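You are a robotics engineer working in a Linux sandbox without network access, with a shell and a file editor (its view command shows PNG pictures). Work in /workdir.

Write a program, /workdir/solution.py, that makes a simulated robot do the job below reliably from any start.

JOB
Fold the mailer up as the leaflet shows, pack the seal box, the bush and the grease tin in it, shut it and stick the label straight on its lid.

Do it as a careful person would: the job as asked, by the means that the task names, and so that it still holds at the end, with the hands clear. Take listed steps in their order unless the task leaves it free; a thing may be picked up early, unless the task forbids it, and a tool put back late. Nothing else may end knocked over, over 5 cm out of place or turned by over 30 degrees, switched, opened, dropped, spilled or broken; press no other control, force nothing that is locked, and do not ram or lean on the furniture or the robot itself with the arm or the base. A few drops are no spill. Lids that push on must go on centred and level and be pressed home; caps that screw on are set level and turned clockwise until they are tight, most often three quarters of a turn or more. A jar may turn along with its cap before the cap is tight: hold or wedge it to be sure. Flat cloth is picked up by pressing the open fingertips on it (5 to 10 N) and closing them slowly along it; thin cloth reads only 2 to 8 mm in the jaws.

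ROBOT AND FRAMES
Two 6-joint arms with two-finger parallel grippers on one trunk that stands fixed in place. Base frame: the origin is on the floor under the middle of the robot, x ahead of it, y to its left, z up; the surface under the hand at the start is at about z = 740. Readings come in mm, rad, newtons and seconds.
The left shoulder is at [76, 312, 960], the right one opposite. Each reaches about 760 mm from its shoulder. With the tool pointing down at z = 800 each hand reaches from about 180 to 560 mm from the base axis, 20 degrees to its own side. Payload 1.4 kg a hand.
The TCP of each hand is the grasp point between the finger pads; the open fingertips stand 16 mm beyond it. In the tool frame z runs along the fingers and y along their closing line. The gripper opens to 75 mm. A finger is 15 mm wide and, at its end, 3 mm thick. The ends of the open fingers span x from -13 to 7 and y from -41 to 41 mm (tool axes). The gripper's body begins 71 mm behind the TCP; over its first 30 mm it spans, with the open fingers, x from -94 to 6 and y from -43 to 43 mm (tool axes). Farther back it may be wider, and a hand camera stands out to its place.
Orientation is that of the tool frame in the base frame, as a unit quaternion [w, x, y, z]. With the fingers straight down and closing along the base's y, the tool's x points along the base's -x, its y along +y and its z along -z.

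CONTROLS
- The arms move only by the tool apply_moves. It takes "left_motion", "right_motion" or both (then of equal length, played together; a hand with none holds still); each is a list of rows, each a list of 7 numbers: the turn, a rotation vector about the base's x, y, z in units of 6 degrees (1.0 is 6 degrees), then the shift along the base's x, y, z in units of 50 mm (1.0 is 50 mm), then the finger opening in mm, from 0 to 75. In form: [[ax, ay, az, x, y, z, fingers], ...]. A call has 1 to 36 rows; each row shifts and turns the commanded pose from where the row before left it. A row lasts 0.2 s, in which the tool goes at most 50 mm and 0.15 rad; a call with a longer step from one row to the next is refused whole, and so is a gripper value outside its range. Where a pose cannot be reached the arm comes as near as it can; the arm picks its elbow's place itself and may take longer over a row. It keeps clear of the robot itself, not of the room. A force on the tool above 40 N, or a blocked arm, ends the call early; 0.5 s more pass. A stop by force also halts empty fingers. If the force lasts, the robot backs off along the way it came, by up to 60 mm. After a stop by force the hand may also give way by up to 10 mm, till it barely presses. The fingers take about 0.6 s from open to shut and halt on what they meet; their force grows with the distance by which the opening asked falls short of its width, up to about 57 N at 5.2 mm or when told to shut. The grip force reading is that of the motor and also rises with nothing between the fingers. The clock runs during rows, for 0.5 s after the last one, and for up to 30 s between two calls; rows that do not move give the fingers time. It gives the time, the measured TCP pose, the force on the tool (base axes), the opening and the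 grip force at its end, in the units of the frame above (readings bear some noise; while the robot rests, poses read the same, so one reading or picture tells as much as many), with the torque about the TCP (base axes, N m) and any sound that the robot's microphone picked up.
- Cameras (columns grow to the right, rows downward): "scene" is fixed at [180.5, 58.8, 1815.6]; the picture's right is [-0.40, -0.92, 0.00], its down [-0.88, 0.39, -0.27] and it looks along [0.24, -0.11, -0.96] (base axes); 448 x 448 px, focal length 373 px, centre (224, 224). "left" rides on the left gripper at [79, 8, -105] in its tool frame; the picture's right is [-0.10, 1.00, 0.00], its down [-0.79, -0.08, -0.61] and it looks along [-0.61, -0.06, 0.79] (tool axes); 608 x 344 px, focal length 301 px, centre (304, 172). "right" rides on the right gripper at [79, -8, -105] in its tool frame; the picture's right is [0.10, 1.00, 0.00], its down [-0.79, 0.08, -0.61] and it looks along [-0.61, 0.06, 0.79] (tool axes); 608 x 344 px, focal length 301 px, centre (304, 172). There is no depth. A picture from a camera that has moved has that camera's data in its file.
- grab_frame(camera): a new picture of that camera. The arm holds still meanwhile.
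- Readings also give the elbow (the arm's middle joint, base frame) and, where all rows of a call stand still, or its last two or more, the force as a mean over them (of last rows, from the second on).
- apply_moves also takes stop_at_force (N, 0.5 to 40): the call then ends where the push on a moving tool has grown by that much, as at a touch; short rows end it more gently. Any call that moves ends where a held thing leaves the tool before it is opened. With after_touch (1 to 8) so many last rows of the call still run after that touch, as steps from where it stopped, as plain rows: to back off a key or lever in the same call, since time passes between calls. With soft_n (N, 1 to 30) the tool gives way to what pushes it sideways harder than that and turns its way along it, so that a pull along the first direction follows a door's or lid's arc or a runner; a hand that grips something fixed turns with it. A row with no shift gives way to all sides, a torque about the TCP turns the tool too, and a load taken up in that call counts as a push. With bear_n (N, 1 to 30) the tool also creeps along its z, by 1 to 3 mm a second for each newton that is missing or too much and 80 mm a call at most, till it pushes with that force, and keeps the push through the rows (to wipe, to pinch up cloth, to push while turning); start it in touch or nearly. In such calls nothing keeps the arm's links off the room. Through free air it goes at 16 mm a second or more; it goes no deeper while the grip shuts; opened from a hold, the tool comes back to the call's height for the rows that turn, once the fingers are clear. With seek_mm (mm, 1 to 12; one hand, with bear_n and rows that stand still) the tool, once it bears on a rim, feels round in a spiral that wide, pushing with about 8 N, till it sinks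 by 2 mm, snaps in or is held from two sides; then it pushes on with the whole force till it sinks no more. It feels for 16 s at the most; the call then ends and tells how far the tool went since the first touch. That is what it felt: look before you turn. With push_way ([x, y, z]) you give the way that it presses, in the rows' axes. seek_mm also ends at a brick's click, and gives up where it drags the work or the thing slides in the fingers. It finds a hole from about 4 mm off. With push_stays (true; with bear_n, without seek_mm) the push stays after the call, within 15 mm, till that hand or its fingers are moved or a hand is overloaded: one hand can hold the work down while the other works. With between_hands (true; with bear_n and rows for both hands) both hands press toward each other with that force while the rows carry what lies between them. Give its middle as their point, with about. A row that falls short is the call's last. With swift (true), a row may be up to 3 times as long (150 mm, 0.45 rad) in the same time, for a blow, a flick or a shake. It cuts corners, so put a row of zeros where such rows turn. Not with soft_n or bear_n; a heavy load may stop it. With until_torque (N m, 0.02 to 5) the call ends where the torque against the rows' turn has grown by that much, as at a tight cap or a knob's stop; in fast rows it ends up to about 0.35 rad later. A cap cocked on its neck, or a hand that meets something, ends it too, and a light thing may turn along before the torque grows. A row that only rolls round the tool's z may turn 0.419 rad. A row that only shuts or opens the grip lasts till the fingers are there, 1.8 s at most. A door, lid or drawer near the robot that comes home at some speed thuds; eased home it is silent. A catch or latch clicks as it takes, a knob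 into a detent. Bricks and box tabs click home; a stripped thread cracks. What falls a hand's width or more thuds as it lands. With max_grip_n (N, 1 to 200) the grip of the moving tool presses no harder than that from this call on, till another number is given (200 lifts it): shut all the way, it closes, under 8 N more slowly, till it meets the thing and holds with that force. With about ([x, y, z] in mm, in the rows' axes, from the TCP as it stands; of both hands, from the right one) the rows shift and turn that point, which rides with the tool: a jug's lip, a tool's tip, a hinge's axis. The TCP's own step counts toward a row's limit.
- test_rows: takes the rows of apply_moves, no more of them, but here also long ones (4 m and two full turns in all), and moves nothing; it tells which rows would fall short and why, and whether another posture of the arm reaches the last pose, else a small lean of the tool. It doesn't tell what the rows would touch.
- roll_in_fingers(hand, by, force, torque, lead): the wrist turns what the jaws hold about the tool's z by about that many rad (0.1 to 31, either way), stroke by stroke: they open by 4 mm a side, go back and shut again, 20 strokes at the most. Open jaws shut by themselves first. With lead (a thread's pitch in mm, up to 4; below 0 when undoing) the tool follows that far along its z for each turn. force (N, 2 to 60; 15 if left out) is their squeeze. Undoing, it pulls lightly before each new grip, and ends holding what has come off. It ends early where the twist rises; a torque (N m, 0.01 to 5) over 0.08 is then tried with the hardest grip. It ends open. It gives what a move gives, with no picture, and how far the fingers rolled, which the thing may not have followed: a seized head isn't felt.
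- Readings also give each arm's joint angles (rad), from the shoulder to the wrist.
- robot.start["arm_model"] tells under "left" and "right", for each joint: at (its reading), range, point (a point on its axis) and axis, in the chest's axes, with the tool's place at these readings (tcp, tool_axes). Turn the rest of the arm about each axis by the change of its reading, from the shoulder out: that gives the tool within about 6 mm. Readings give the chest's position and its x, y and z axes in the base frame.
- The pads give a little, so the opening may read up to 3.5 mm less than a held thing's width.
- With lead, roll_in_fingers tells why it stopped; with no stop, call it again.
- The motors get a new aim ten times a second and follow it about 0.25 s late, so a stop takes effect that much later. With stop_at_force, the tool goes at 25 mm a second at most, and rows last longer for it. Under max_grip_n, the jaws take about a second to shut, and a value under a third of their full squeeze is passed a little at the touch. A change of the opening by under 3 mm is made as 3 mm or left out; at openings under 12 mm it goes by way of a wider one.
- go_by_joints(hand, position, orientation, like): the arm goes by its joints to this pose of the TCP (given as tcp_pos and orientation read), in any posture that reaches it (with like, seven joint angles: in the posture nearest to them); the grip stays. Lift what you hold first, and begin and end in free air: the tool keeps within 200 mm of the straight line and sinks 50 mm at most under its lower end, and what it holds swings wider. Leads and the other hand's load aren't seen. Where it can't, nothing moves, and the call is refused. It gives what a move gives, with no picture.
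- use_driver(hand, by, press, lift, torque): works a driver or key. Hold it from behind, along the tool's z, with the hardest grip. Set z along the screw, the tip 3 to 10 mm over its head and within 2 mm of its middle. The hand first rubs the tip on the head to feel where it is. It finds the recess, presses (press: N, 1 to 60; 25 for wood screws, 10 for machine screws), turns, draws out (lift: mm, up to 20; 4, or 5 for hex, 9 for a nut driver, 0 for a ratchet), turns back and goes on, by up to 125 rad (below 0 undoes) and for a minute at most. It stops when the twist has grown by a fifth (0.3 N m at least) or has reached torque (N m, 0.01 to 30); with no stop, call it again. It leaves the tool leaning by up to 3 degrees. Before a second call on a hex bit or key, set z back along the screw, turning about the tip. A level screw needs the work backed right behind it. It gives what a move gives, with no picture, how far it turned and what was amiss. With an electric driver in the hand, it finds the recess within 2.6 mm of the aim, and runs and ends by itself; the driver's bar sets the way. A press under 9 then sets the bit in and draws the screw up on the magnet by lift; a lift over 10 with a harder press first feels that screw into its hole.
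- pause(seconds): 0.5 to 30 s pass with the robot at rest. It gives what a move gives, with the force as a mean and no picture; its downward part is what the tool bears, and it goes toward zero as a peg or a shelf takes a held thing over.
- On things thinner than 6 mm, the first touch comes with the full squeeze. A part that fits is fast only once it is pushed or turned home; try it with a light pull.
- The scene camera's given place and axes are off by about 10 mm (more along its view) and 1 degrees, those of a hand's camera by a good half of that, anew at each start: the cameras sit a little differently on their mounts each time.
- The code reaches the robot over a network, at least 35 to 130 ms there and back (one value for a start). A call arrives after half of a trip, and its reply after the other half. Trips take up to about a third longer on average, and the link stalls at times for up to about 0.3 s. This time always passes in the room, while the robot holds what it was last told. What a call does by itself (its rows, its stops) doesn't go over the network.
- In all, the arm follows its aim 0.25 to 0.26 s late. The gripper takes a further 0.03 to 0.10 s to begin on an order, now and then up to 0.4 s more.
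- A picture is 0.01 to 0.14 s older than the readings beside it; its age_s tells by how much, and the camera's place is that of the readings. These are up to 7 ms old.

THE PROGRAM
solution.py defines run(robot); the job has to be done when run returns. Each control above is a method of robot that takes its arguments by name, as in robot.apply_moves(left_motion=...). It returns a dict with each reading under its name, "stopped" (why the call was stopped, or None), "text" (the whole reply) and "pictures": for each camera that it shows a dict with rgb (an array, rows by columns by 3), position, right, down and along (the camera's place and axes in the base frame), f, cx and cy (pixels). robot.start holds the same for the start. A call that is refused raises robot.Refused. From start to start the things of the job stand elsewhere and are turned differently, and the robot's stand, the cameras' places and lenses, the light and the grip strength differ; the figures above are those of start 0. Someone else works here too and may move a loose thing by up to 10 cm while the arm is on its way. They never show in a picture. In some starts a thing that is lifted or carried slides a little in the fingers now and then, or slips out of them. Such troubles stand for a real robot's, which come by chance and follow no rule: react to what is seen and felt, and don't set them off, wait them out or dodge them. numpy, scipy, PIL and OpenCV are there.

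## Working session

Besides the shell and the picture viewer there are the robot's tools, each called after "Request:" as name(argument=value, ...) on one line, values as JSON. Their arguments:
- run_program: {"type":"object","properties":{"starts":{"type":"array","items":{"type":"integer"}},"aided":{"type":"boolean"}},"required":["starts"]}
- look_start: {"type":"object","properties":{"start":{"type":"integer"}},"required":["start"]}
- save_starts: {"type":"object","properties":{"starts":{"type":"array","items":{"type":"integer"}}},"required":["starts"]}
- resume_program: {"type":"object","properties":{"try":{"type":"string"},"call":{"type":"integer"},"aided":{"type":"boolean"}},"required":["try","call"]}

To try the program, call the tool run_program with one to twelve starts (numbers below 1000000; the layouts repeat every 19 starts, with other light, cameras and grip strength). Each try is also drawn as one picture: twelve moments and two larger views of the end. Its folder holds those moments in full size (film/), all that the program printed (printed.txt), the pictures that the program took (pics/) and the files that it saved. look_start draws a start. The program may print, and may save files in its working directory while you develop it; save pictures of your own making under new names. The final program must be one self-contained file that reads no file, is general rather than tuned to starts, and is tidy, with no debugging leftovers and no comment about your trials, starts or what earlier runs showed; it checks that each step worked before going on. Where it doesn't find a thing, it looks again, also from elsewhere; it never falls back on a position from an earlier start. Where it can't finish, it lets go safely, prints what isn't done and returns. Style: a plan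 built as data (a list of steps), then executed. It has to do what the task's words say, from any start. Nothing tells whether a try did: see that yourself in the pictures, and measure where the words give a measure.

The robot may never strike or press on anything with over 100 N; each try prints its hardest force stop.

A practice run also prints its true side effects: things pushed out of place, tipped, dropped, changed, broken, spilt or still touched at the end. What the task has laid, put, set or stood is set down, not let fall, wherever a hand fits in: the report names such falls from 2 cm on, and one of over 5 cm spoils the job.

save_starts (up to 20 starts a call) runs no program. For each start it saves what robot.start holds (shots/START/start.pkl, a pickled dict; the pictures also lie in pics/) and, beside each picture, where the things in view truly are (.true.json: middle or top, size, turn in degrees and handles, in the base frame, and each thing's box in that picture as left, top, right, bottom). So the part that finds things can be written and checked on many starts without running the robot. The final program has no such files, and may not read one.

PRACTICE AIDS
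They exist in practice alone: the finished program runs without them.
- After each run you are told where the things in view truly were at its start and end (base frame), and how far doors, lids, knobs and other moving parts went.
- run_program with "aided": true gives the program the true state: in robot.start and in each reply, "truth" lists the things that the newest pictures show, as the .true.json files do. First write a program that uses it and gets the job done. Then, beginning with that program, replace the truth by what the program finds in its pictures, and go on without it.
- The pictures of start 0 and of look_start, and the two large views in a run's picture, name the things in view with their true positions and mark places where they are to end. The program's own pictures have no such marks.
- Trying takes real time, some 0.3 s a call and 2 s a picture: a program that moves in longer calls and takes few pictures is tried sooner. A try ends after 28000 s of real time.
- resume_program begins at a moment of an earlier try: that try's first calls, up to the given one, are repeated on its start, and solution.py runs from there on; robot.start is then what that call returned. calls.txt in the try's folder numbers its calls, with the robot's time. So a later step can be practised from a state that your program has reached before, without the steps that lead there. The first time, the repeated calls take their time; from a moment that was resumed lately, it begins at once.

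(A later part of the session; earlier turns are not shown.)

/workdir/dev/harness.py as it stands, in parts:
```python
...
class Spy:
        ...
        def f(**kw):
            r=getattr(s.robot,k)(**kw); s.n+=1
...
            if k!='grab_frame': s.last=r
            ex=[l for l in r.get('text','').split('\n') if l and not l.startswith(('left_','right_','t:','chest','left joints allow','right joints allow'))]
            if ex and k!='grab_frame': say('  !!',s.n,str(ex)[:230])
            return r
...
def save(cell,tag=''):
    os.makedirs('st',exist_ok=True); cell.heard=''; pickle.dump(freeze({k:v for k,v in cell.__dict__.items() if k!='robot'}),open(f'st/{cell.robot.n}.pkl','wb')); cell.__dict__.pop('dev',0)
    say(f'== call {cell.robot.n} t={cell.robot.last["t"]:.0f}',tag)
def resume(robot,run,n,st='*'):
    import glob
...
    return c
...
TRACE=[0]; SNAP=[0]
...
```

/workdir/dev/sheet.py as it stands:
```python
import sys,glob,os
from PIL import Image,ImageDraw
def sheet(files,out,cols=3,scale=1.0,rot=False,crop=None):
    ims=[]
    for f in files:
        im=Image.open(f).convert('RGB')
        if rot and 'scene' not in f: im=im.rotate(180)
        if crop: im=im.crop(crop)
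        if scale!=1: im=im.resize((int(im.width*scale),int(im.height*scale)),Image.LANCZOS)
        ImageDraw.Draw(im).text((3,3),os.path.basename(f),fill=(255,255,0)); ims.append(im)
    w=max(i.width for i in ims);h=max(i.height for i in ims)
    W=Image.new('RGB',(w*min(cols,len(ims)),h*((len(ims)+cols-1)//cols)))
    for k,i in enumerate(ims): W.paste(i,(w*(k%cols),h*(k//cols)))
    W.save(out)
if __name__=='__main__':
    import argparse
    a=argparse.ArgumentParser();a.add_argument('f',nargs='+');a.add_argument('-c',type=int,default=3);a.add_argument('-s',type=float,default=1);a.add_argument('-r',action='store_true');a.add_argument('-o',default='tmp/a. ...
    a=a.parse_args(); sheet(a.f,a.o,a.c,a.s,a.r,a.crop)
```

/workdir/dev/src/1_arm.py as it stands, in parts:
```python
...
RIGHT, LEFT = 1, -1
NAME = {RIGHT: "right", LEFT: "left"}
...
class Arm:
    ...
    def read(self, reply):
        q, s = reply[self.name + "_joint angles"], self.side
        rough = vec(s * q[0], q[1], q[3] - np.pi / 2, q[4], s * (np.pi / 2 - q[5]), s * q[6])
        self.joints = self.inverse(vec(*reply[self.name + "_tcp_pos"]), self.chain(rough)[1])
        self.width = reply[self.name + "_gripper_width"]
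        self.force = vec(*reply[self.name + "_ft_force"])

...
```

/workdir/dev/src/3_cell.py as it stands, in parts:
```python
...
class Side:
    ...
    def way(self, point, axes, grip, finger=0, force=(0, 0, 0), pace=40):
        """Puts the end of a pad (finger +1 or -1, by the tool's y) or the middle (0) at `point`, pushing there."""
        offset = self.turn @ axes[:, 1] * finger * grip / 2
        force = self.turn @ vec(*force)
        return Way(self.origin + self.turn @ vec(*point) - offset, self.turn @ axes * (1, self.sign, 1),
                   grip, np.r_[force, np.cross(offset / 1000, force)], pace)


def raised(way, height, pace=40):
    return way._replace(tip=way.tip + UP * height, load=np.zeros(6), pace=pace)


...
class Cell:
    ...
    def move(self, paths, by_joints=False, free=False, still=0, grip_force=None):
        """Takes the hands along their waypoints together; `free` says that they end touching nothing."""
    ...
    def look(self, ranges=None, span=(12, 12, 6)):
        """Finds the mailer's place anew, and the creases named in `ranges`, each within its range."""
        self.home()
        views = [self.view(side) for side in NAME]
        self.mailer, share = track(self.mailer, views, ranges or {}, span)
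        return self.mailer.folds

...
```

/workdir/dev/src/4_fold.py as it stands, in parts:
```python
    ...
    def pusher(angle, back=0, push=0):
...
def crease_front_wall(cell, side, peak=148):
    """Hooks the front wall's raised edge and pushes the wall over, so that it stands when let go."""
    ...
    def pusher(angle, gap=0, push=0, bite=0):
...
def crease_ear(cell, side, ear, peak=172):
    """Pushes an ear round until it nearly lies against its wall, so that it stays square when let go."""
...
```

```bash
cd /workdir; cat dev/src/3_cell.py dev/src/4_fold.py
```

```text
# ---------------------------------------------------------------- the robot and what it knows

class Side:
    """Turns poses given for the mailer's right side into waypoints for its right or left side."""

    def __init__(self, mailer, sign):
        self.origin, self.sign = mailer.origin, sign
        self.turn = mailer.axes * (sign, 1, 1)
        self.folds = {name.replace(NAME[sign] + " ", ""): angle for name, angle in mailer.folds.items()}

    def spot(self, panel, u, v, folds=()):
        """Where a point of the blank is with these creases changed, and the way that its inner face looks."""
        folds = {**self.folds, **dict(folds)}
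        axes, shifts = Mailer((0, 0, 0), {name: folds.get(name.replace("right ", ""), 0) for name in PANELS}).frames()
        number = list(PANELS).index(panel if panel in PANELS else "right " + panel)
        return axes[number] @ vec(u, v, 0) + shifts[number] - UP * TABLE, axes[number][:, 2]

    def way(self, point, axes, grip, finger=0, force=(0, 0, 0), pace=40):
        """Puts the end of a pad (finger +1 or -1, by the tool's y) or the middle (0) at `point`, pushing there."""
        offset = self.turn @ axes[:, 1] * finger * grip / 2
        force = self.turn @ vec(*force)
        return Way(self.origin + self.turn @ vec(*point) - offset, self.turn @ axes * (1, self.sign, 1),
                   grip, np.r_[force, np.cross(offset / 1000, force)], pace)


def raised(way, height, pace=40):
    return way._replace(tip=way.tip + UP * height, load=np.zeros(6), pace=pace)


def hand_points(way):
    return np.concatenate(hand_parts(way.grip)) @ way.axes.T + way.tip


class Cell:
    """The robot, its arms, and the latest knowledge of the mailer and the table."""

    def __init__(self, robot):
        self.robot = robot
        self.arms = {side: Arm(side, robot.start) for side in NAME}
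        self.mailer = Mailer((340, 0, -90))
        self.table = None
        self.things = {}
        self.heard = ""

    def side(self, sign):
        return Side(self.mailer, sign)

    def move(self, paths, by_joints=False, free=False, still=0, grip_force=None):
        """Takes the hands along their waypoints together; `free` says that they end touching nothing."""
        samples = {side: self.arms[side].sample(ways, by_joints) for side, ways in paths.items()}
        count = max(map(len, samples.values())) + still
        for side, path in samples.items():
            if min(joint_margin(joints) for joints, _, _ in path) < 0:
                raise Trouble(f"the {NAME[side]} hand cannot reach there")
            path += path[-1:] * (count - len(path))
        options = {"max_grip_n": grip_force} if grip_force else {}
        for first in range(0, count, 36):
            self.send({NAME[side] + "_motion": [self.arms[side].row(*row) for row in path[first:first + 36]]
                       for side, path in samples.items()}, options)
        for side, ways in paths.items():
            self.arms[side].goal = ways[-1]
            if free:
                self.arms[side].trim()

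    def send(self, motions, options):
        try:
            reply = self.robot.apply_moves(**motions, **options)
            fault = reply["stopped"] or ("out of reach" in reply["text"] and "an arm fell short")
        except self.robot.Refused as refusal:
            reply, fault = self.robot.pause(seconds=0.5), str(refusal)
        self.heard += reply["text"]
        for arm in self.arms.values():
            arm.read(reply)
            if fault and arm.name + "_motion" in motions:
                arm.restart()
        if fault:
            raise Trouble(fault)

    def hands(self):
        return [part @ axes.T + tip for arm in self.arms.values()
                for tip, axes in [arm.pose()] for part in hand_parts(arm.width)]

    def view(self, side):
        arm = self.arms[side]
        picture = self.robot.grab_frame(camera=arm.name)["pictures"][arm.name]
        view = View(picture, *arm.camera(arm.joints, arm.gravity(arm.joints), arm.errors), [])
        tip, axes = arm.pose()
        mount = tip - axes @ TIP + axes @ arm.mount(arm.errors)[0]
        view = View(picture, view.place, view.axes, [part for part in self.hands() if norm(part.mean(0) - mount) > 40])
        view.side, view.joints, view.torques = side, arm.joints, arm.gravity(arm.joints)
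        return view

    def scene_view(self):
        picture = self.robot.grab_frame(camera="scene")["pictures"]["scene"]
        axes = np.c_[picture["right"], picture["down"], picture["along"]]
        return View(picture, vec(*picture["position"]), axes, self.hands())

    def home(self, *sides):
        """Takes the hands to where their cameras overlook the mailer from its front corners."""
        self.move({side: [self.side(side).way((150, -85, 215), attitude(-35, 20), 75)] for side in sides or NAME},
                  True, True)

    def look(self, ranges=None, span=(12, 12, 6)):
        """Finds the mailer's place anew, and the creases named in `ranges`, each within its range."""
        self.home()
        views = [self.view(side) for side in NAME]
        self.mailer, share = track(self.mailer, views, ranges or {}, span)
        return self.mailer.folds

    def aim(self, side, creases=()):
        """Looks from close by. Returns the mailer's side, shifted by what this hand is off by here."""
        view = self.view(side)
        seen = refine(self.mailer, [view], [view.blueness()], creases, (24, 12, 6, 3))
        tip = self.arms[side].pose()[0]
        true_tip = view.place + view.axes @ view.read[1].T @ (tip - view.read[0])
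        self.mailer = Mailer(self.mailer.place, seen.folds)
        frame = Side(seen, side)
        frame.origin = frame.origin + tip - true_tip
        return frame

    def park(self, *sides):
        self.move({side: [Way(vec(290, -380 * side, 930), attitude(180), 0)] for side in sides}, True, True)


# ---------------------------------------------------------------- calibration

def calibration_poses(arm, mailer, count):
    """Poses, as unlike each other as can be, from which the hand's camera sees the blank."""
    random, poses = np.random.default_rng(0), []
    for _ in range(4000):
        axes = attitude(random.uniform(30, 330), random.uniform(-30, 25), random.uniform(-35, 35))
        sight = axes @ vec(-0.4, 0, 0.92)
        target = mailer.origin + mailer.axes @ vec(random.uniform(-50, 50), random.uniform(0, 80), 0)
        way = Way(target - sight * random.uniform(240, 380) + axes @ (TIP - arm.camera_place), axes, 75)
        points = hand_points(way)
        if (sight[2] < -0.75 and points[:, 2].min() > TABLE + 105 and 215 < points[:, 0].min()
                and points[:, 0].max() < 560 and joint_margin(arm.joints_for(way.tip, axes)) > 0.15):
            poses.append(way)
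        if len(poses) == 120:
            break
    postures = np.array([arm.joints_for(way.tip, way.axes) for way in poses]) * (1, 1, 1, 1.5, 1.5, 0.7)
    picks = [np.argmin(norm(postures - postures.mean(0)))]
    while len(picks) < count:
        picks.append(np.argmax(norm(postures[:, None] - postures[picks]).min(1)))
    return [poses[k] for k in picks[:1] + sorted(picks[1:], key=lambda k: postures[k, 5])]


def fit_errors(cell, sights, fingers):
    """Fits both arms' errors and the blank's place to the camera poses and fingertips seen so far."""
    arms, start = list(cell.arms.values()), cell.mailer

    def misfit(x):
        mailer, parts = start.changed(x[36:]), [x[36:] / (50, 50, 20)]
        for arm, errors in zip(arms, x[:36].reshape(2, 18)):
            parts.append((errors - ERROR_MEAN) / ERROR_SPREAD)
            for view, place, axes, weight in (sight for sight in sights if sight[0].side == arm.side):
                camera = arm.camera(view.joints, view.torques, errors)
                parts.append(weight @ np.r_[mailer.axes.T @ (camera[0] - mailer.origin) - place,
                                            turn_of(mailer.axes.T @ camera[1] @ axes.T) * 3.5])
            if arm.side in fingers:
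                points, found, across = fingers[arm.side]
                parts.append(((sights[0][0].project(points, *arm.mount(errors)) - found) * across).sum(1))
        return np.concatenate(parts)

    x = least_squares(misfit, np.r_[arms[0].errors, arms[1].errors, 0, 0, 0], loss="soft_l1", f_scale=2,
                      x_scale=np.r_[ERROR_SPREAD, ERROR_SPREAD, 3, 3, 1], max_nfev=8).x
    cell.mailer = start.changed(x[36:])
    for arm, errors in zip(arms, x[:36].reshape(2, 18)):
        arm.errors = errors
        arm.goal = Way(*arm.pose(arm.aim), arm.goal.grip)
    return np.sqrt(np.mean(misfit(x) ** 2))


def calibrate(cell):
    """Learns each arm's errors from pictures of the flat blank and of the fingertips."""
    cell.park(RIGHT, LEFT)
    views = [cell.scene_view()] + survey(cell)
    cell.mailer = search_place(Mailer((340, 0, -90)), views, [view.blueness() for view in views], (180, 260, 54))
    sights, fingers = [], {}
    for side, arm in cell.arms.items():
        own = []
        for way in calibration_poses(arm, cell.mailer, 8):
            cell.move({side: [way]}, True, True, still=1)
            view = cell.view(side)
            own.append(view)
            weight = locate_camera(cell.mailer, view)
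            if weight is not None:
                back = cell.mailer.axes.T
                sights.append((view, back @ (view.place - cell.mailer.origin), back @ view.axes,
                               weight @ np.kron(np.eye(2), back.T)))
                fit_errors(cell, sights, fingers)
        if sum(view.side == side for view, *_ in sights) < 5:
            raise Trouble(f"the {arm.name} camera does not see the blank's outline")
        fingers[side] = locate_fingers(arm, own)
        misfit = fit_errors(cell, sights, fingers)
        cell.park(side)
        views += own
    if misfit > 2.5:
        raise Trouble("the pictures of the blank do not agree")
    cell.dev = views, sights, fingers, misfit


def survey(cell):
    """Pictures of the table to either side, near and far."""
    views = []
    for x, y, z, lean in ((250, 330, 900, -18), (390, 300, 940, 0)):
        cell.move({side: [Way(vec(x, -y * side, z), attitude(180, lean), 0)] for side in NAME}, True, True, still=1)
        views += [cell.view(side) for side in NAME]
    cell.park(RIGHT, LEFT)
    return views


# ---------------------------------------------------------------- moves on the card

def landing(way, height=45):
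    """Waypoints that come down on `way` from above and then exert its force."""
    return [raised(way, height), raised(way, 10), raised(way, 0, 6), way._replace(pace=6)]


def hold(cell, side, u, v, head=0, lean=30, grip=60, force=15):
    """Holds the card down on the table with two fingertips."""
    point = (u, v, CARD + 7 * abs(sind(lean)))
    cell.move({side: landing(cell.side(side).way(point, attitude(head, lean), grip, force=-UP * force), 60)})


def let_go(cell, *sides, height=60):
    cell.move({side: [raised(cell.arms[side].goal, 0), raised(cell.arms[side].goal, height)] for side in sides})


def slide(cell, side, place):
    """Slides the mailer to a new place with two fingertips on its floor."""
    cell.park(-side)
    hold(cell, side, 0, -12, lean=15, grip=70, force=8)
    start, target = cell.arms[side].goal, Mailer(place, cell.mailer.folds)
    turn = target.axes @ cell.mailer.axes.T
    tip = target.origin + turn @ (start.tip - cell.mailer.origin)
    drag = np.r_[5.5 * unit(tip - start.tip), 0, 0, 0]
    end = start._replace(tip=tip, axes=turn @ start.axes, pace=12)
    cell.move({side: [start._replace(load=start.load + drag), end._replace(load=end.load + drag)]})
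    behind = (tip - cell.arms[side].pose()[0]) * (1, 1, 0)
    cell.move({side: [end._replace(tip=tip + behind, load=end.load + drag), end]})
    cell.mailer = target
    let_go(cell, side)


def pinch_up(cell, side, edge, head, lean, finger, tilt=35):
    """Bends up an edge that lies flat: one finger pins the card behind the crease, the other lifts the edge."""
    arm, frame, axes = cell.arms[side], cell.side(side), attitude(head, lean, 2.5 * finger)
    out = axes[:, 1] * finger
    middle = vec(*edge, 2 + 7 * abs(sind(lean))) + out * (3.5 - 37.5)
    cell.move({side: [raised(frame.way(middle, axes, 75), 60), raised(frame.way(middle, axes, 75), 14, 20)]}, still=1)
    frame = cell.aim(side)
    press = frame.way(middle, axes, 75, force=-25 * UP)
    press = press._replace(load=np.r_[press.load[:3], np.cross(frame.turn @ -out * 0.018, press.load[:3])])
    cell.move({side: landing(press)[1:]}, still=1, grip_force=10)
    cell.move({side: [press._replace(grip=0)]})
    pin = middle + UP - out * 35
    for angle in np.linspace(0, tilt, 5):
        way = frame.way(pin, attitude(head, lean, -angle * finger), arm.width, -finger, -25 * UP, 15 if angle else 0.8)
        cell.move({side: [way._replace(grip=0)]})
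        if arm.width < 64 - angle / 4:
            break
    clear = frame.way(pin + 14 * UP, attitude(head, lean, -0.8 * angle * finger), 75, -finger, pace=15)
    cell.move({side: [way._replace(grip=75)] * 3 + [way._replace(grip=75, load=np.zeros(6)), clear, raised(clear, 60)]})
    return angle == tilt


def radial(angle):
    """The way out along the back wall at this angle, and the way in which it folds further."""
    return vec(0, cosd(angle), sind(angle)), vec(0, -sind(angle), cosd(angle))


def lift_back_wall(cell, side, peak=108):
    """Raises the back wall and lid by a finger's pad, slid under a wing like a spatula."""
    frame, start = cell.side(side), cell.mailer.folds["back wall"]

    def spatula(angle, depth=28, drop=0, push=0):
        axes = rx(np.interp(angle, (45, 108), (0, 45))) @ attitude(-90, 12, -58)
        out, on = radial(angle)
        point = vec(129, 54, 1.5) + 112 * out - drop * on + depth * axes[:, 2]
        return frame.way(point, axes, 75, -1, on * push, 12)

    hold(cell, -side, 64, -24, lean=35, grip=50, force=18)
    entry = spatula(start, -25, 12)
    cell.move({side: [raised(entry, 50), entry, spatula(start, 25, 8)]})
    cell.move({side: [spatula(angle, min(56, 28 + 1.5 * (angle - start)), push=min(1.5, (angle - start) / 15))
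                      for angle in np.linspace(start, peak, 12)]})
    cell.move({side: [spatula(angle, 56) for angle in np.linspace(peak, 45, 8)] + [spatula(45, -30, 12)]})
    cell.move({side: [raised(cell.arms[side].goal._replace(tip=cell.arms[side].goal.tip + frame.turn @ vec(30, -60, 0)), 30)]})
    let_go(cell, -side)


def crease_back_wall(cell, side, peak=146):
    """Pushes the leaning back wall and lid over forward, so that they stand upright when let go."""
    frame, start = cell.side(side), cell.mailer.folds["back wall"]

    def pusher(angle, back=0, push=0):
        axes = attitude(-90, np.interp(angle, (45, 85), (14, 0)), -50)
        out, on = radial(angle)
        if angle < 90:
            point = vec(129, 61 + 17 * cosd(angle), 1.5) + 135 * out + 84 * axes[:, 2]
        else:
            point = vec(65, 61, 1.5) + 81 * out - 2 * on
        return frame.way(point - back * on, axes, 0, force=on * push, pace=14)

    hold(cell, -side, 178, 0, grip=75)
    entry = pusher(start, 14)
    outside = entry._replace(tip=entry.tip + frame.turn @ vec(95, -10, 10), pace=30)
    cell.move({side: [raised(outside._replace(tip=outside.tip + frame.turn @ vec(25, -110, 0)), 80), raised(outside, 20), outside, entry]})
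    cell.move({side: [pusher(angle, push=(angle - start) / 40) for angle in np.linspace(start, peak, 13)]})
    cell.move({side: [pusher(angle) for angle in np.linspace(peak - 8, 75, 7)] + [pusher(68, 14)]})
    end = cell.arms[side].goal
    cell.move({side: [end._replace(tip=end.tip + frame.turn @ vec(110, 0, 30), pace=40)]})
    let_go(cell, -side)


def blend(angle, table):
    """The tool's attitude at this angle, from rows of angle, head, lean and tilt."""
    angles, *columns = zip(*table)
    return attitude(*(np.interp(angle, angles, column) for column in columns))


def behind(point, inward, axes, gap=0):
    """Where the shut fingers' end is when it stands `gap` off the card's outer face at `point`."""
    return point - inward * (gap + CARD / 2 + np.abs(inward @ axes[:, :2]) @ (7, 3))


def crease_front_wall(cell, side, peak=148):
    """Hooks the front wall's raised edge and pushes the wall over, so that it stands when let go."""
    frame, start = cell.side(side), cell.mailer.folds["front wall"]
    axes = attitude(0, 20, 21)

    def pusher(angle, gap=0, push=0, bite=0):
        edge, inward = frame.spot("front wall", 62, -112.5, {"front wall": angle})
        out = unit(edge - frame.spot("front wall", 62, -54)[0])
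        if angle < 70:
            point = edge - inward * CARD / 2 + 8 * axes[:, 2] + (4.5 + gap) * axes[:, 1]
        else:
            point = behind(edge - 11 * out, inward, axes, gap)
        return frame.way(point * (1, 1, 0) + UP * max(point[2], 5), axes, 0, force=inward * push - out * bite, pace=12)

    hold(cell, -side, 64, 12, lean=35, grip=36, force=18)
    cell.move({side: [raised(pusher(start, 10), 70), raised(pusher(start, 10), 15), pusher(start, 10), pusher(start, bite=3)]})
    cell.move({side: [pusher(angle, 0, (angle - start) / 35, np.interp(angle, (50, 90), (3, 0.5)))
                      for angle in np.linspace(start, peak, 15)]})
    clear = pusher(72, 10)
    cell.move({side: [pusher(angle) for angle in np.linspace(peak - 8, 75, 6)] + [clear, raised(clear, 60)]})
    let_go(cell, -side)


EAR_SWEEPS = {"back ear": (1, [(0, -75, 10, -44), (45, -90, 20, -38), (90, -90, 25, -20), (130, -50, 32, 14), (165, -15, 14, 26)]),
              "front ear": (-1, [(0, 0, 25, 25), (90, 0, 32, 8), (165, 0, 25, -5)])}


def crease_ear(cell, side, ear, peak=172):
    """Pushes an ear round until it nearly lies against its wall, so that it stays square when let go."""
    frame, (end, attitudes) = cell.side(side), EAR_SWEEPS[ear]
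    start = frame.folds[ear]

    def pusher(angle, gap=0, push=0):
        axes = blend(angle, attitudes)
        point, inward = frame.spot(ear, 123, 82 * end, {ear: angle})
        return frame.way(behind(point, inward, axes, gap), axes, 0, force=inward * push, pace=14)

    hold(cell, -side, 165, 0, grip=60)
    entry = pusher(start, 9)
    outside = entry._replace(tip=entry.tip + frame.turn @ vec(32, 0, 5), pace=30)
    cell.move({side: [raised(outside._replace(tip=outside.tip + frame.turn @ vec(25, -15 - 15 * end, 0)), 70), outside, entry]})
    cell.move({side: [pusher(angle, push=(angle - start) / 100) for angle in np.linspace(start, peak, 16)]})
    clear = pusher(95, 12)
    cell.move({side: [pusher(angle) for angle in np.linspace(peak - 10, 100, 6)] + [clear, raised(clear._replace(tip=clear.tip + frame.turn @ vec(25, -20 - 10 * end, 0)), 60)]})
    let_go(cell, -side)
```

```bash
cd /workdir; cat dev/harness.py dev/x3.py dev/mk.sh dev/last.sh
```

```text
# ---- dev harness
import os,sys,pickle,time
np.set_printoptions(precision=1,suppress=True,linewidth=200)
DRY='fake.py' in sys.argv[0]
LOG=open('log.txt','a') if os.path.exists('.link') else sys.stdout
def say(*a): print(*a,file=LOG,flush=True)
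def short(n): return ''.join(w[0] for w in n.split())
class Spy:
    def __init__(s,robot,n=0): s.robot=robot; s.n=n; s.start=robot.start; s.Refused=robot.Refused; s.truth={}; s.last=robot.start
    def recent(s): return {k:t for k,t in s.truth.items() if s.n-t['n']<3}
    def __getattr__(s,k):
        def f(**kw):
            r=getattr(s.robot,k)(**kw); s.n+=1
            s.fresh={t['name']:dict(t,n=s.n) for t in r.get('truth') or []}; s.truth.update(s.fresh)
            if k!='grab_frame': s.last=r
            ex=[l for l in r.get('text','').split('\n') if l and not l.startswith(('left_','right_','t:','chest','left joints allow','right joints allow'))]
            if ex and k!='grab_frame': say('  !!',s.n,str(ex)[:230])
            return r
        return f
_view,_scene=Cell.view,Cell.scene_view
def keep(cell,v,tag):
    if os.path.exists('.link'):
        os.makedirs('v',exist_ok=True); n=cell.robot.n
        pickle.dump(dict(v=v.__dict__,m=(cell.mailer.place,cell.mailer.folds),truth=cell.robot.fresh),open(f'v/{n:03d}.pkl','wb')); cv2.imwrite(f'v/{n:03d}_{tag}.png',v.rgb[...,::-1])
    return v
Cell.view=lambda c,s:keep(c,_view(c,s),NAME[s]); Cell.scene_view=lambda c:keep(c,_scene(c),'scene')
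def freeze(o):
    if isinstance(o,Way): return ('Way',tuple(o))
    if type(o).__name__ in('Arm','Mailer','Table','View','Thing'): return ('obj',type(o).__name__,freeze(o.__dict__))
    if isinstance(o,dict): return {k:freeze(v) for k,v in o.items()}
    if isinstance(o,(list,tuple)): return ('seq',[freeze(v) for v in o])
    return o
def thaw(o):
    if isinstance(o,tuple):
        if o[0]=='Way': return Way(*o[1])
        if o[0]=='seq': return [thaw(v) for v in o[1]]
        x=object.__new__(globals()[o[1]]); x.__dict__.update(thaw(o[2])); return x
    return {k:thaw(v) for k,v in o.items()} if isinstance(o,dict) else o
def save(cell,tag=''):
    os.makedirs('st',exist_ok=True); cell.heard=''; pickle.dump(freeze({k:v for k,v in cell.__dict__.items() if k!='robot'}),open(f'st/{cell.robot.n}.pkl','wb')); cell.__dict__.pop('dev',0)
    say(f'== call {cell.robot.n} t={cell.robot.last["t"]:.0f}',tag)
def resume(robot,run,n,st='*'):
    import glob
    c=object.__new__(Cell); c.__dict__.update(thaw(pickle.load(open(glob.glob(f'/workdir/runs/{run:03d}_start{st}/st/{n}.pkl')[0],'rb')))); c.robot=Spy(robot,n); c.__dict__.pop('dev',0)
    if DRY: robot.adopt(c)
    return c
def now(cell,*names):
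    T=cell.robot.fresh; return {short(k[7:]):round(t['now']) for k,t in T.items() if 'now' in t and (k[7:] in names if names else abs(t['now'])>1.5)}
def show(cell,side,tag=''):
    a=cell.arms[side]; M=cell.mailer.axes.T; t,R=a.pose()
    say('  ',cell.robot.n,tag,a.name[0],'err',M@(t-a.goal.tip),'rot',M@turn_of(R@a.goal.axes.T),'F',M@a.force,'w',a.width,now(cell))
def compare(cell):
    m=cell.robot.truth.get('mailer')
    if m: say('  ',cell.robot.n,'pose',cell.mailer.place,'-truth',cell.mailer.place-(*m['centre'][:2],m['yaw']),{short(k):(round(a),round(cell.robot.recent().get('mailer '+k,{}).get('now',-99))) for k,a in cell.mailer.folds.items() if abs(a)>3 or abs(cell.robot.recent().get('mailer '+k,{}).get('now',0))>3})

_look=Cell.look
def sync(cell):
    if DRY: return
    cell.scene_view(); T=cell.robot.fresh; m=T['mailer']; p=vec(*m['centre'][:2],m['yaw'])
    if not hasattr(cell,'off'): cell.off=cell.mailer.place-p
    cell.mailer=Mailer(p+cell.off,{k:T.get('mailer '+k,{}).get('now',a) for k,a in cell.mailer.folds.items()})
    say('  ',cell.robot.n,'at',p,'tilt',m['tilt'],now(cell))
def truth_look(cell,ranges=None,span=None):
    cell.home()
    if DRY: cell.mailer=cell.mailer.changed(folds={k:(a+b)/2 for k,(a,b) in (ranges or {}).items()}); return cell.mailer.folds
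    for s in NAME: cell.view(s)
    sync(cell); return cell.mailer.folds
def stepwise(cell,side,ways,n,tag=''):
    for k in range(0,len(ways),n): _move(cell,{side:ways[k:k+n]}); show(cell,side,tag)
_move=Cell.move
TRACE=[0]; SNAP=[0]
def traced(cell,paths,*a,**k):
    if TRACE[0] and len(paths)==1 and len(list(paths.values())[0])>8 and not DRY:
        (s,w),=paths.items(); return stepwise(cell,s,w,TRACE[0])
    _move(cell,paths,*a,**k)
    if TRACE[0]:
        for s in paths:
            if cell.arms[s].goal.load.any():
                show(cell,s)
                if SNAP[0]: cell.view(s)
Cell.move=traced

_aim=Cell.aim
def loud_aim(cell,side,*a):
    if DRY: return cell.side(side)
    f=_aim(cell,side,*a); say('   aim',NAME[side][0],cell.mailer.axes.T@(f.origin-cell.mailer.origin),turn_of(f.turn@cell.side(side).turn.T)[2].round(1)); return f
Cell.aim=loud_aim

def both_look(cell,ranges=None,span=(30,30,10)):
    if DRY: return truth_look(cell,ranges)
    f=_look(cell,ranges,span); cell.scene_view(); compare(cell); return f

def guard(f):
    def run(robot):
        try: f(robot)
        except Exception:
            if DRY: raise
            import traceback; say(*traceback.format_exc().split('\n')[-4:])
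    return run
Cell.look=both_look
@guard
def run(robot):
    c=resume(robot,36,95,5); TRACE[0]=4
    slide(c,RIGHT,(420,-20,-90)); c.look(); save(c,'slid'); say('w',pinch_up(c,RIGHT,(50,-112.5),0,3,1,25)); SNAP[0]=0; f=c.look({'front wall':(4,20)}); save(c,'pinched')
    if f['front wall']<6: return
    crease_front_wall(c,RIGHT); f=c.look({'front wall':(60,88)}); save(c,'front')
    if f['front wall']<62: return
    for s in(RIGHT,LEFT):
        for e in('back ear','front ear'):
            crease_ear(c,s,e); f=c.look({e[:-3]+'wall':(50,90),NAME[s]+' '+e:(60,110)}); save(c,e); TRACE[0]=4*(s==RIGHT)
#!/bin/bash
cd /workdir; cat dev/src/*.py ${1:+dev/harness.py} "$@" > solution.py; python3 -m py_compile solution.py
#!/bin/bash
cd /workdir; R=$(ls -d runs/* | tail -1); echo $R $(date +%T); cat $R/log.txt | cut -c1-190 | sed -e 's/  */ /g' | tail -n ${N:-200}; ls $R/v/*.png >/dev/null 2>&1 && python3 dev/sheet.py -c ${1:-4} -s ${2:-0.6} -r $(ls $R/v/*.png | tail -n ${3:-16})
```

Request:
resume_program(try="036_start5", call=95, aided=true)

```text
start 5: the program ran to its end; ended at 332 s after 80 calls; force stops 0; side effects: none; picture: runs/039_start5/film.png
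truly, at the start (base frame, mm): mailer middle [440.0, -51.0, 741.0], turned -91.0 degrees; seal box middle [476.0, 268.0, 748.0], turned -32.0 degrees; mailer inside top [444.0, -51.0, 743.0], turned -91.0 degrees; bush middle [608.0, 206.0, 749.0], turned 171.0 degrees; grease tin middle [608.0, 294.0, 749.0], turned -75.0 degrees; label middle [626.0, -426.0, 815.0], turned -94.0 degrees; mailer front wall middle [357.0, -50.0, 741.0], turned to 0.0 degrees (shut 90.0, open 0.0); mailer right front ear middle [357.0, -161.0, 741.0], turned to -0.0 degrees (shut 90.0, open 0.0); mailer left front ear middle [359.0, 61.0, 741.0], turned to -0.0 degrees (shut 90.0, open 0.0); mailer right outer wall middle [439.0, -171.0, 741.0], turned to -0.0 degrees (shut 90.0, open 0.0); mailer right wall top middle [438.0, -204.0, 741.0], turned to 0.0 degrees (shut 90.0, open 0.0); mailer left outer wall middle [441.0, 70.0, 741.0], turned to -0.0 degrees (shut 90.0, open 0.0); mailer right inner wall middle [438.0, -236.0, 741.0], turned to 0.0 degrees (shut 90.0, open 0.0); mailer left wall top middle [442.0, 103.0, 741.0], turned to 0.0 degrees (shut 90.0, open 0.0); mailer back wall middle [524.0, -51.0, 741.0], turned to -0.0 degrees (shut 90.0, open 0.0); mailer right back ear middle [521.0, -163.0, 741.0], turned to 0.0 degrees (shut 90.0, open 0.0)
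truly, at the end (base frame, mm): mailer middle [417.0, -22.0, 742.0], turned -92.0 degrees; seal box middle [476.0, 268.0, 748.0], turned -32.0 degrees; mailer inside top [421.0, -22.0, 743.0], turned -92.0 degrees; bush middle [608.0, 206.0, 749.0], turned 171.0 degrees; grease tin middle [608.0, 294.0, 749.0], turned -75.0 degrees; label middle [626.0, -426.0, 815.0], turned -94.0 degrees; mailer right front ear middle [332.0, -131.0, 746.0], turned to 1.4 degrees (shut 90.0, open 0.0); mailer left front ear middle [338.0, 91.0, 746.0], turned to 0.1 degrees (shut 90.0, open 0.0); mailer right wall top middle [412.0, -175.0, 742.0], turned to -0.3 degrees (shut 90.0, open 0.0); mailer left wall top middle [421.0, 131.0, 742.0], turned to -0.2 degrees (shut 90.0, open 0.0); mailer right outer wall middle [413.0, -143.0, 742.0], turned to 0.0 degrees (shut 90.0, open 0.0); mailer right inner wall middle [411.0, -208.0, 742.0], turned to 0.3 degrees (shut 90.0, open 0.0); mailer left back ear middle [471.0, 64.0, 778.0], turned to 89.7 degrees (shut 90.0, open 0.0); mailer left outer wall middle [420.0, 98.0, 742.0], turned to 0.1 degrees (shut 90.0, open 0.0); mailer left inner wall middle [422.0, 163.0, 742.0], turned to 0.2 degrees (shut 90.0, open 0.0); mailer left lid wing middle [538.0, 75.0, 833.0], turned to 8.6 degrees (shut 90.0, open 0.0)
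truly, parts that move: mailer front wall turns from 90 (shut) to 0 (open) degrees: 0 at the start, 0 to 32.1 on the way, 8.3 at the end; mailer right front ear turns from 90 (shut) to 0 (open) degrees: -0 at the start, -0 to 1.4 on the way, 1.4 at the end; mailer left front ear turns from 90 (shut) to 0 (open) degrees: -0 at the start, -0 to 0.1 on the way, 0.1 at the end; mailer right outer wall turns from 90 (shut) to 0 (open) degrees: -0 at the start, -0 to 2.4 on the way, 0 at the end; mailer right wall top turns from 90 (shut) to 0 (open) degrees: 0 at the start, -0.3 to 1.1 on the way, -0.3 at the end; mailer left outer wall turns from 90 (shut) to 0 (open) degrees: -0 at the start, -0.5 to 0.1 on the way, 0.1 at the end; mailer right inner wall turns from 90 (shut) to 0 (open) degrees: 0 at the start, 0 to 0.4 on the way, 0.3 at the end; mailer left wall top turns from 90 (shut) to 0 (open) degrees: 0 at the start, -0.3 to 0.1 on the way, -0.2 at the end
```

```bash
cd /workdir; dev/last.sh 3 0.6 9
```

```text
runs/039_start5 22:51:39
 97 r err [ 0.5 -0.8 -1.8] rot [-0.1 -0.4 0.1] F [-0.2 -0.7 10.4] w 71.8 {'bw': 74}
 98 r err [ 1.8 4.2 -1.2] rot [ 0.5 -0.1 -0.2] F [ 2.3 -5.4 7.1] w 69.0 {'bw': 72}
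 99 r err [-0.4 2.3 -1.8] rot [ 0.1 0.1 -0.1] F [-0.2 2.7 9.4] w 68.6 {'bw': 72}
 104 pose [412. -22.6 -91.3] -truth [-7. -0.6 -0.3] {'bw': (71, -99), 'llw': (11, 11)}
== call 104 t=185 slid
 aim r [-0.8 -0.5 -0.3] 0.3
 107 r err [ 4.2 -6.5 -9.5] rot [-1.4 -1.3 0.1] F [-3.7 1.5 29.1] w 74.9 {'bw': 72, 'llw': 11}
 108 r err [ 4.7 -6.4 -9.8] rot [-1.2 -1.4 0.2] F [-2.6 -2.1 27. ] w 69.8 {'bw': 72, 'llw': 11}
 109 r err [ 5.4 -7.2 -11.4] rot [-0.2 -2.4 0.1] F [-2.6 -1.6 26.3] w 69.8 {'bw': 72, 'llw': 11}
 110 r err [ 3.9 -4.8 -9.6] rot [-0. -1.9 0.1] F [-2.6 -0.5 28. ] w 69.4 {'fw': 10, 'bw': 72, 'llw': 11}
 111 r err [ 3.6 -3.9 -10.1] rot [ 0.2 -2.2 0.1] F [-3.6 -1.8 27.2] w 69.0 {'fw': 17, 'bw': 72}
 112 r err [ 2.8 -2.3 -8.9] rot [ 0.2 -1.8 0. ] F [-3.6 -0.9 28.4] w 68.2 {'fw': 25, 'bw': 72}
 113 r err [ 1.6 -0.8 -9. ] rot [ 0.5 -1.8 0.2] F [-2.5 0.2 26.6] w 67.5 {'fw': 32, 'bw': 72}
w True
 118 pose [410.1 -23. -91.4] -truth [-6.9 -1. -0.4] {'fw': (10, -99), 'bw': (71, -99), 'llw': (10, 11)}
== call 118 t=213 pinched
 119 l err [-2.9 -4.9 -5.6] rot [-0.9 0.8 -0.1] F [-1.5 -1.6 24. ] w 35.9 {'bw': 72, 'llw': 11, 'fw': 10}
 120 r err [-0. -3.9 0.9] rot [-0.8 0.2 0.7] F [ 0.2 -3.8 -2.6] w 37.1 {'fw': 6, 'bw': 72, 'llw': 11}
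 121 r err [-2.4 11.2 6. ] rot [ 2. 0.6 -0.6] F [ 1.7 -1.6 0.5] w 12.5 {'fw': 8, 'bw': 72, 'llw': 11}
 122 r err [-1.1 9.9 5.2] rot [ 1.9 0.3 -0.5] F [-0.5 -0. -0.3] w 0.0 {'bw': 72, 'fw': 8, 'llw': 11}
 123 r err [2. 7.9 2.2] rot [ 1.5 -0.3 -0.5] F [ 2.7 -2.2 0.3] w 0.0 {'bw': 72, 'fw': 8}
 124 r err [ 8.8 -5. -9.1] rot [-1.2 -1.5 -0.5] F [ 1.2 -1. 0.5] w 0.0 {'bw': 72, 'fw': 8}
 130 pose [409.1 -22.3 -91.4] -truth [-7.9 -0.3 -0.4] {'fw': (68, -99), 'bw': (70, -99), 'llw': (10, 11)}
== call 130 t=235 front
 131 l err [-1. -3.1 -4.2] rot [-0.5 0.6 -0.4] F [-0.9 -1.6 20.1] w 59.7 {'llw': 11, 'bw': 72, 'fw': 8}
 133 r err [-1.1 -1.1 1.4] rot [-0.2 0.1 0.1] F [0.6 2. 0.7] w 0.0 {}
 134 r err [-4.6 -0.7 1.4] rot [-0. 0.7 0.5] F [-0.2 0.1 -1.3] w 0.0 {}
 135 r err [-5.8 4.3 4.1] rot [0.7 1.3 0.3] F [ 0.7 -1.4 0.1] w 0.0 {'bw': 53}
 136 r err [-2.3 6.1 4.8] rot [ 1.4 0.6 -0.1] F [ 1.8 -2.3 1.4] w 0.0 {'bw': 53}
 142 pose [408.2 -21.5 -91.6] -truth [-8.8 0.5 0.4] {'fw': (68, -99), 'bw': (52, -99), 'rbe': (67, -99), 'llw': (11, 11)}
== call 142 t=263 back ear
 143 l err [-1.2 -2.1 -4. ] rot [-0.4 0.3 -0.2] F [-0.5 0.5 20.6] w 59.7 {'llw': 11, 'bw': 53, 'fw': 8}
 145 r err [-1.6 2.5 0.9] rot [0.7 0.1 0.2] F [ 2. -2. 0.3] w 0.0 {}
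 146 r err [-3.6 2.6 2.8] rot [0.7 0.6 0.2] F [ 0.3 -0.9 0.5] w 0.0 {}
 147 r err [-2.6 -5.4 0. ] rot [-0.8 0.3 0.1] F [-0.1 -1.3 0.5] w 0.0 {'fw': 8}
 148 r err [ 4.1 -12.6 -4.2] rot [-2.4 -1.1 0.3] F [-0.7 2.2 -0.5] w 0.0 {'fw': 8}
 154 pose [408.2 -21.2 -91.5] -truth [-8.8 0.8 0.5] {'fw': (68, -99), 'bw': (52, -99), 'rfe': (60, 0), 'rbe': (66, -99), 'llw': (11, 11)}
== call 154 t=284 front ear
 155 r err [ 2. -3.5 -4.8] rot [-0.4 -0.5 -0. ] F [-0.1 1.3 18.6] w 60.1 {'bw': 53, 'fw': 8}
 157 l err [-2.2 4.2 -2.2] rot [0.7 0.3 0.2] F [-1.4 2.3 -0.9] w 0.0 {'lbe': 15, 'row': 2, 'llw': 11}
 158 l err [-10.9 4.4 -1. ] rot [0.1 1. 2.4] F [-4.6 0.1 -0.8] w 0.0 {'lbe': 51, 'row': 2, 'llw': 12}
 159 l err [ 1.6 -1.2 -2.2] rot [-0.2 0.2 0.2] F [-2.8 -3.3 0.4] w 0.0 {'lbe': 130, 'bw': 58, 'llw': 9}
 160 l err [-1.7 2.8 1. ] rot [0.5 0.7 0.4] F [-1.8 -1.2 0.6] w 0.0 {'lbe': 172, 'bw': 49, 'llw': 9}
 166 pose [407.8 -21.6 -91.6] -truth [-9.2 0.4 0.4] {'fw': (68, -99), 'bw': (53, -99), 'rfe': (60, 1), 'rbe': (65, -99), 'lbe': (89, 90), 'llw': (9, 9)}
== call 166 t=312 back ear
 175 pose [409.2 -21.7 -91.5] -truth [-7.8 0.3 0.5] {'fw': (74, -99), 'bw': (53, -99), 'rfe': (60, 1), 'rbe': (65, -99), 'lfe': (60, 0), 'lbe': (89, 90), 'llw': (9, 9)}
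== call 175 t=330 front ear
```

View /workdir/tmp/a.png

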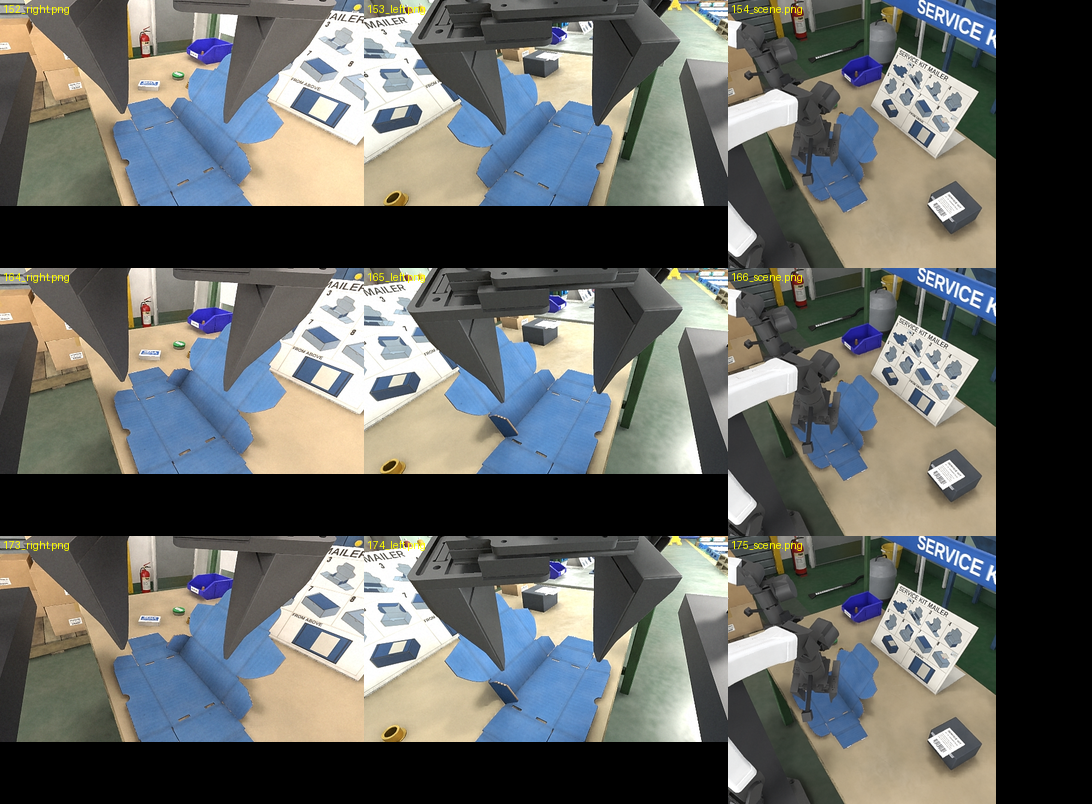

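```bash
cd /workdir; grep -o "mailer [a-z ]* turns[^;]*" runs/039_start5/*.txt | head -30 | cut -c1-220; ls runs/039_start5 runs/039_start5/film; python3 dev/sheet.py -c 2 -s 1.0 runs/039_start5/v/164_right.png runs/039_start5/v/165_left.png
```

```text
runs/039_start5:
calls.txt
film
film.png
log.txt
pics
printed.txt
solution.py
st
v

runs/039_start5/film:
00_171s.png
01_183s.png
02_187s.png
03_211s.png
04_215s.png
05_237s.png
06_251s.png
07_280s.png
08_286s.png
09_313s.png
10_330s.png
11_332s.png
```

View /workdir/runs/039_start5/film.png

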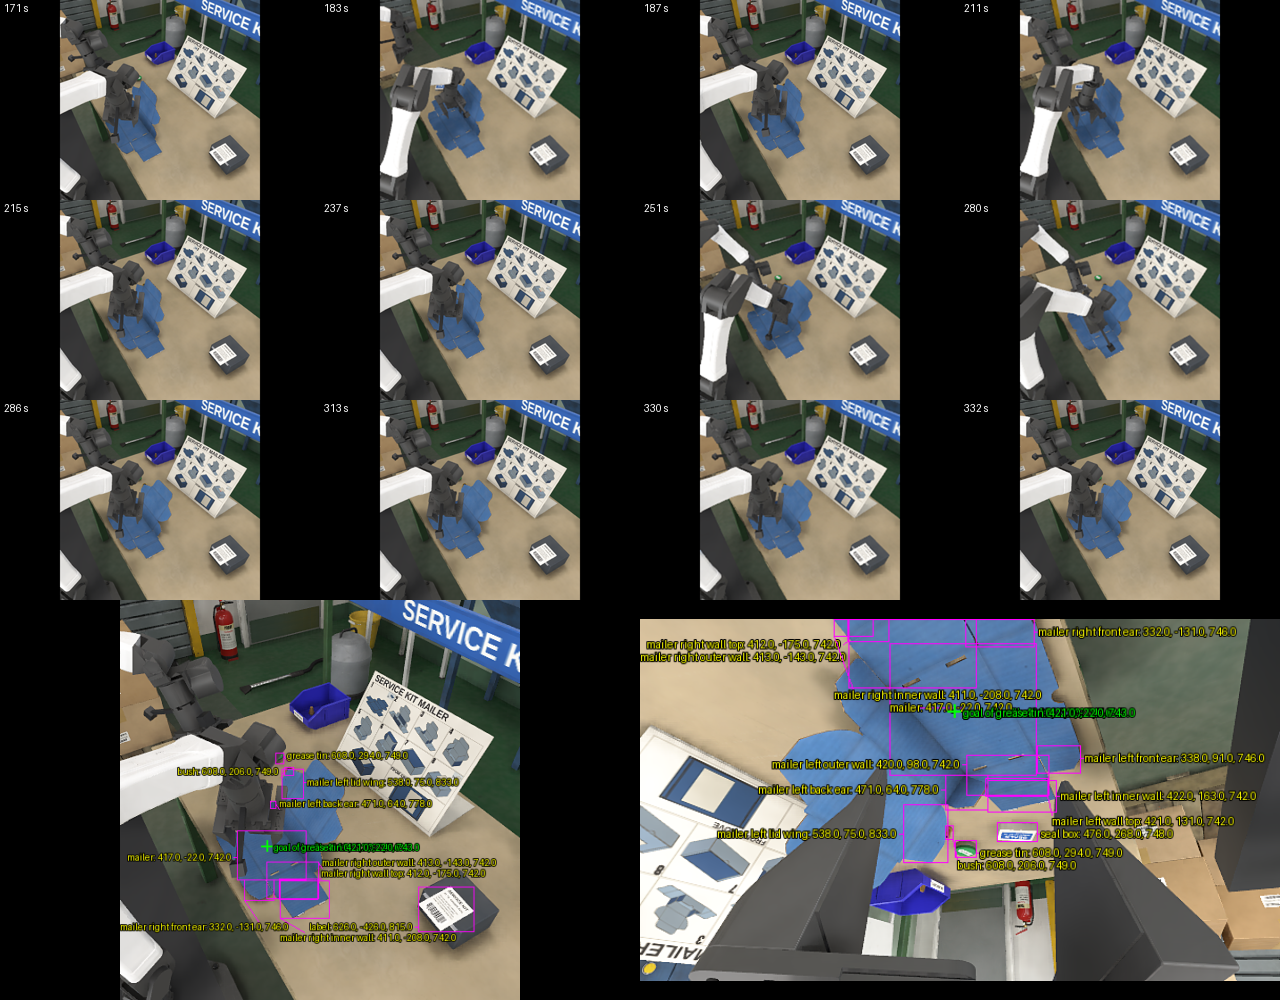

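View /workdir/tmp/a.png

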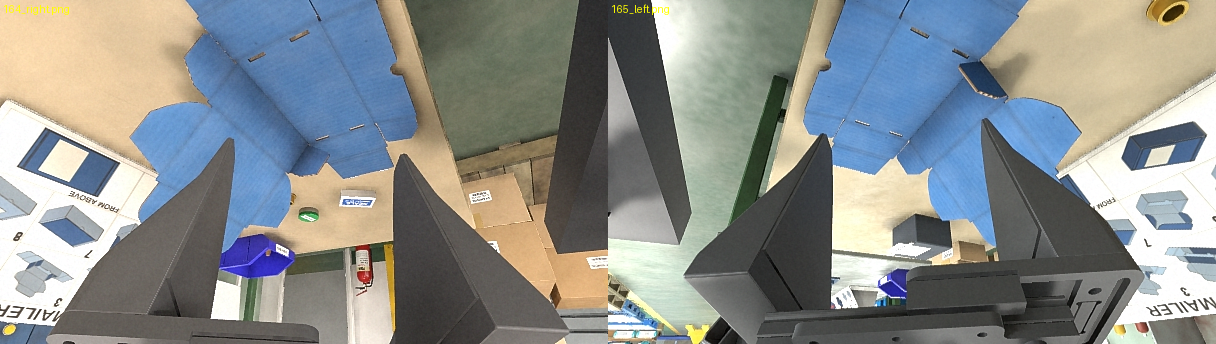

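```bash
cd /workdir; python3 - <<'E'
import re
p='dev/src/4_fold.py'; s=open(p).read()
s=s.replace("""    cell.move({side: [way._replace(grip=75)] * 3 + [way._replace(grip=75, load=np.zeros(6)), clear, raised(clear, 60)]})
""","""    cell.move({side: [way._replace(grip=75)] * 3 + [way._replace(grip=75, load=np.zeros(6)), clear, raised(clear, 60)]},
              grip_force=200)
""")
s=s.replace("""def crease_front_wall(cell, side, peak=148):""","""def crease_front_wall(cell, side, peak=165):""")
s=s.replace("""                      for angle in np.linspace(start, peak, 15)]})
    clear = pusher(72, 10)""","""                      for angle in np.linspace(start, peak, 15)]}, still=10)
    clear = pusher(72, 10)""")
open(p,'w').write(s)
E
cat > dev/x3.py <<'E'
@guard
def run(robot):
    c=resume(robot,39,118,5); TRACE[0]=0
    c.move({RIGHT:[c.arms[RIGHT].goal]},grip_force=200); TRACE[0]=4
    crease_front_wall(c,RIGHT); f=c.look({'front wall':(0,100)}); save(c,'front')
    if f['front wall']<62: return
    for s in(RIGHT,LEFT):
        for e in('back ear','front ear'):
            crease_ear(c,s,e); f=c.look({e[:-3]+'wall':(40,95),NAME[s]+' '+e:(0,110)}); save(c,e)
E
dev/mk.sh dev/x3.py; python3 dev/fake.py 5 | tail -20 | cut -c1-200
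```

```text
-- 5
   120  l err [-51.9 -67.9 -71.2] rot [-12.2  11.7   0.6] F [-0.2 -0.3 -0.2] w 36.0 {}
   121  r err [-4.4 14.3  6.5] rot [ 2.7  0.7 -0.6] F [ 0.5 -0.9  0.2] w 0.0 {}
   122  r err [ 10.9 -13.5 -16.9] rot [-3.2 -2.1 -0.1] F [ 0.5 -0.9  0.2] w 0.0 {}
== call 127 t=20 front
   128  l err [-34.6 -51.2 -52.9] rot [-9.5  7.7  0.2] F [-0.2 -0.3 -0.2] w 60.0 {}
   crease_ear:968/run:1082 {'r joint3': (-0.11, '8/14'), 'r joint2': (-0.03, '14/14'), 'r table': (-14, '14/14'), 'r finger rbe': (-3, '14/14')}Traceback (most recent call last):
  File "/workdir/dev/fake.py", line 30, in <module>
    FAKE=Fake(i); print('--',i); run(FAKE)
                                 ~~~^^^^^^
  File "solution.py", line 1069, in run
  File "solution.py", line 1082, in run
  File "solution.py", line 968, in crease_ear
  File "solution.py", line 1049, in traced
  File "<string>", line 35, in _move
  File "solution.py", line 653, in move
Trouble: the right hand cannot reach there
```

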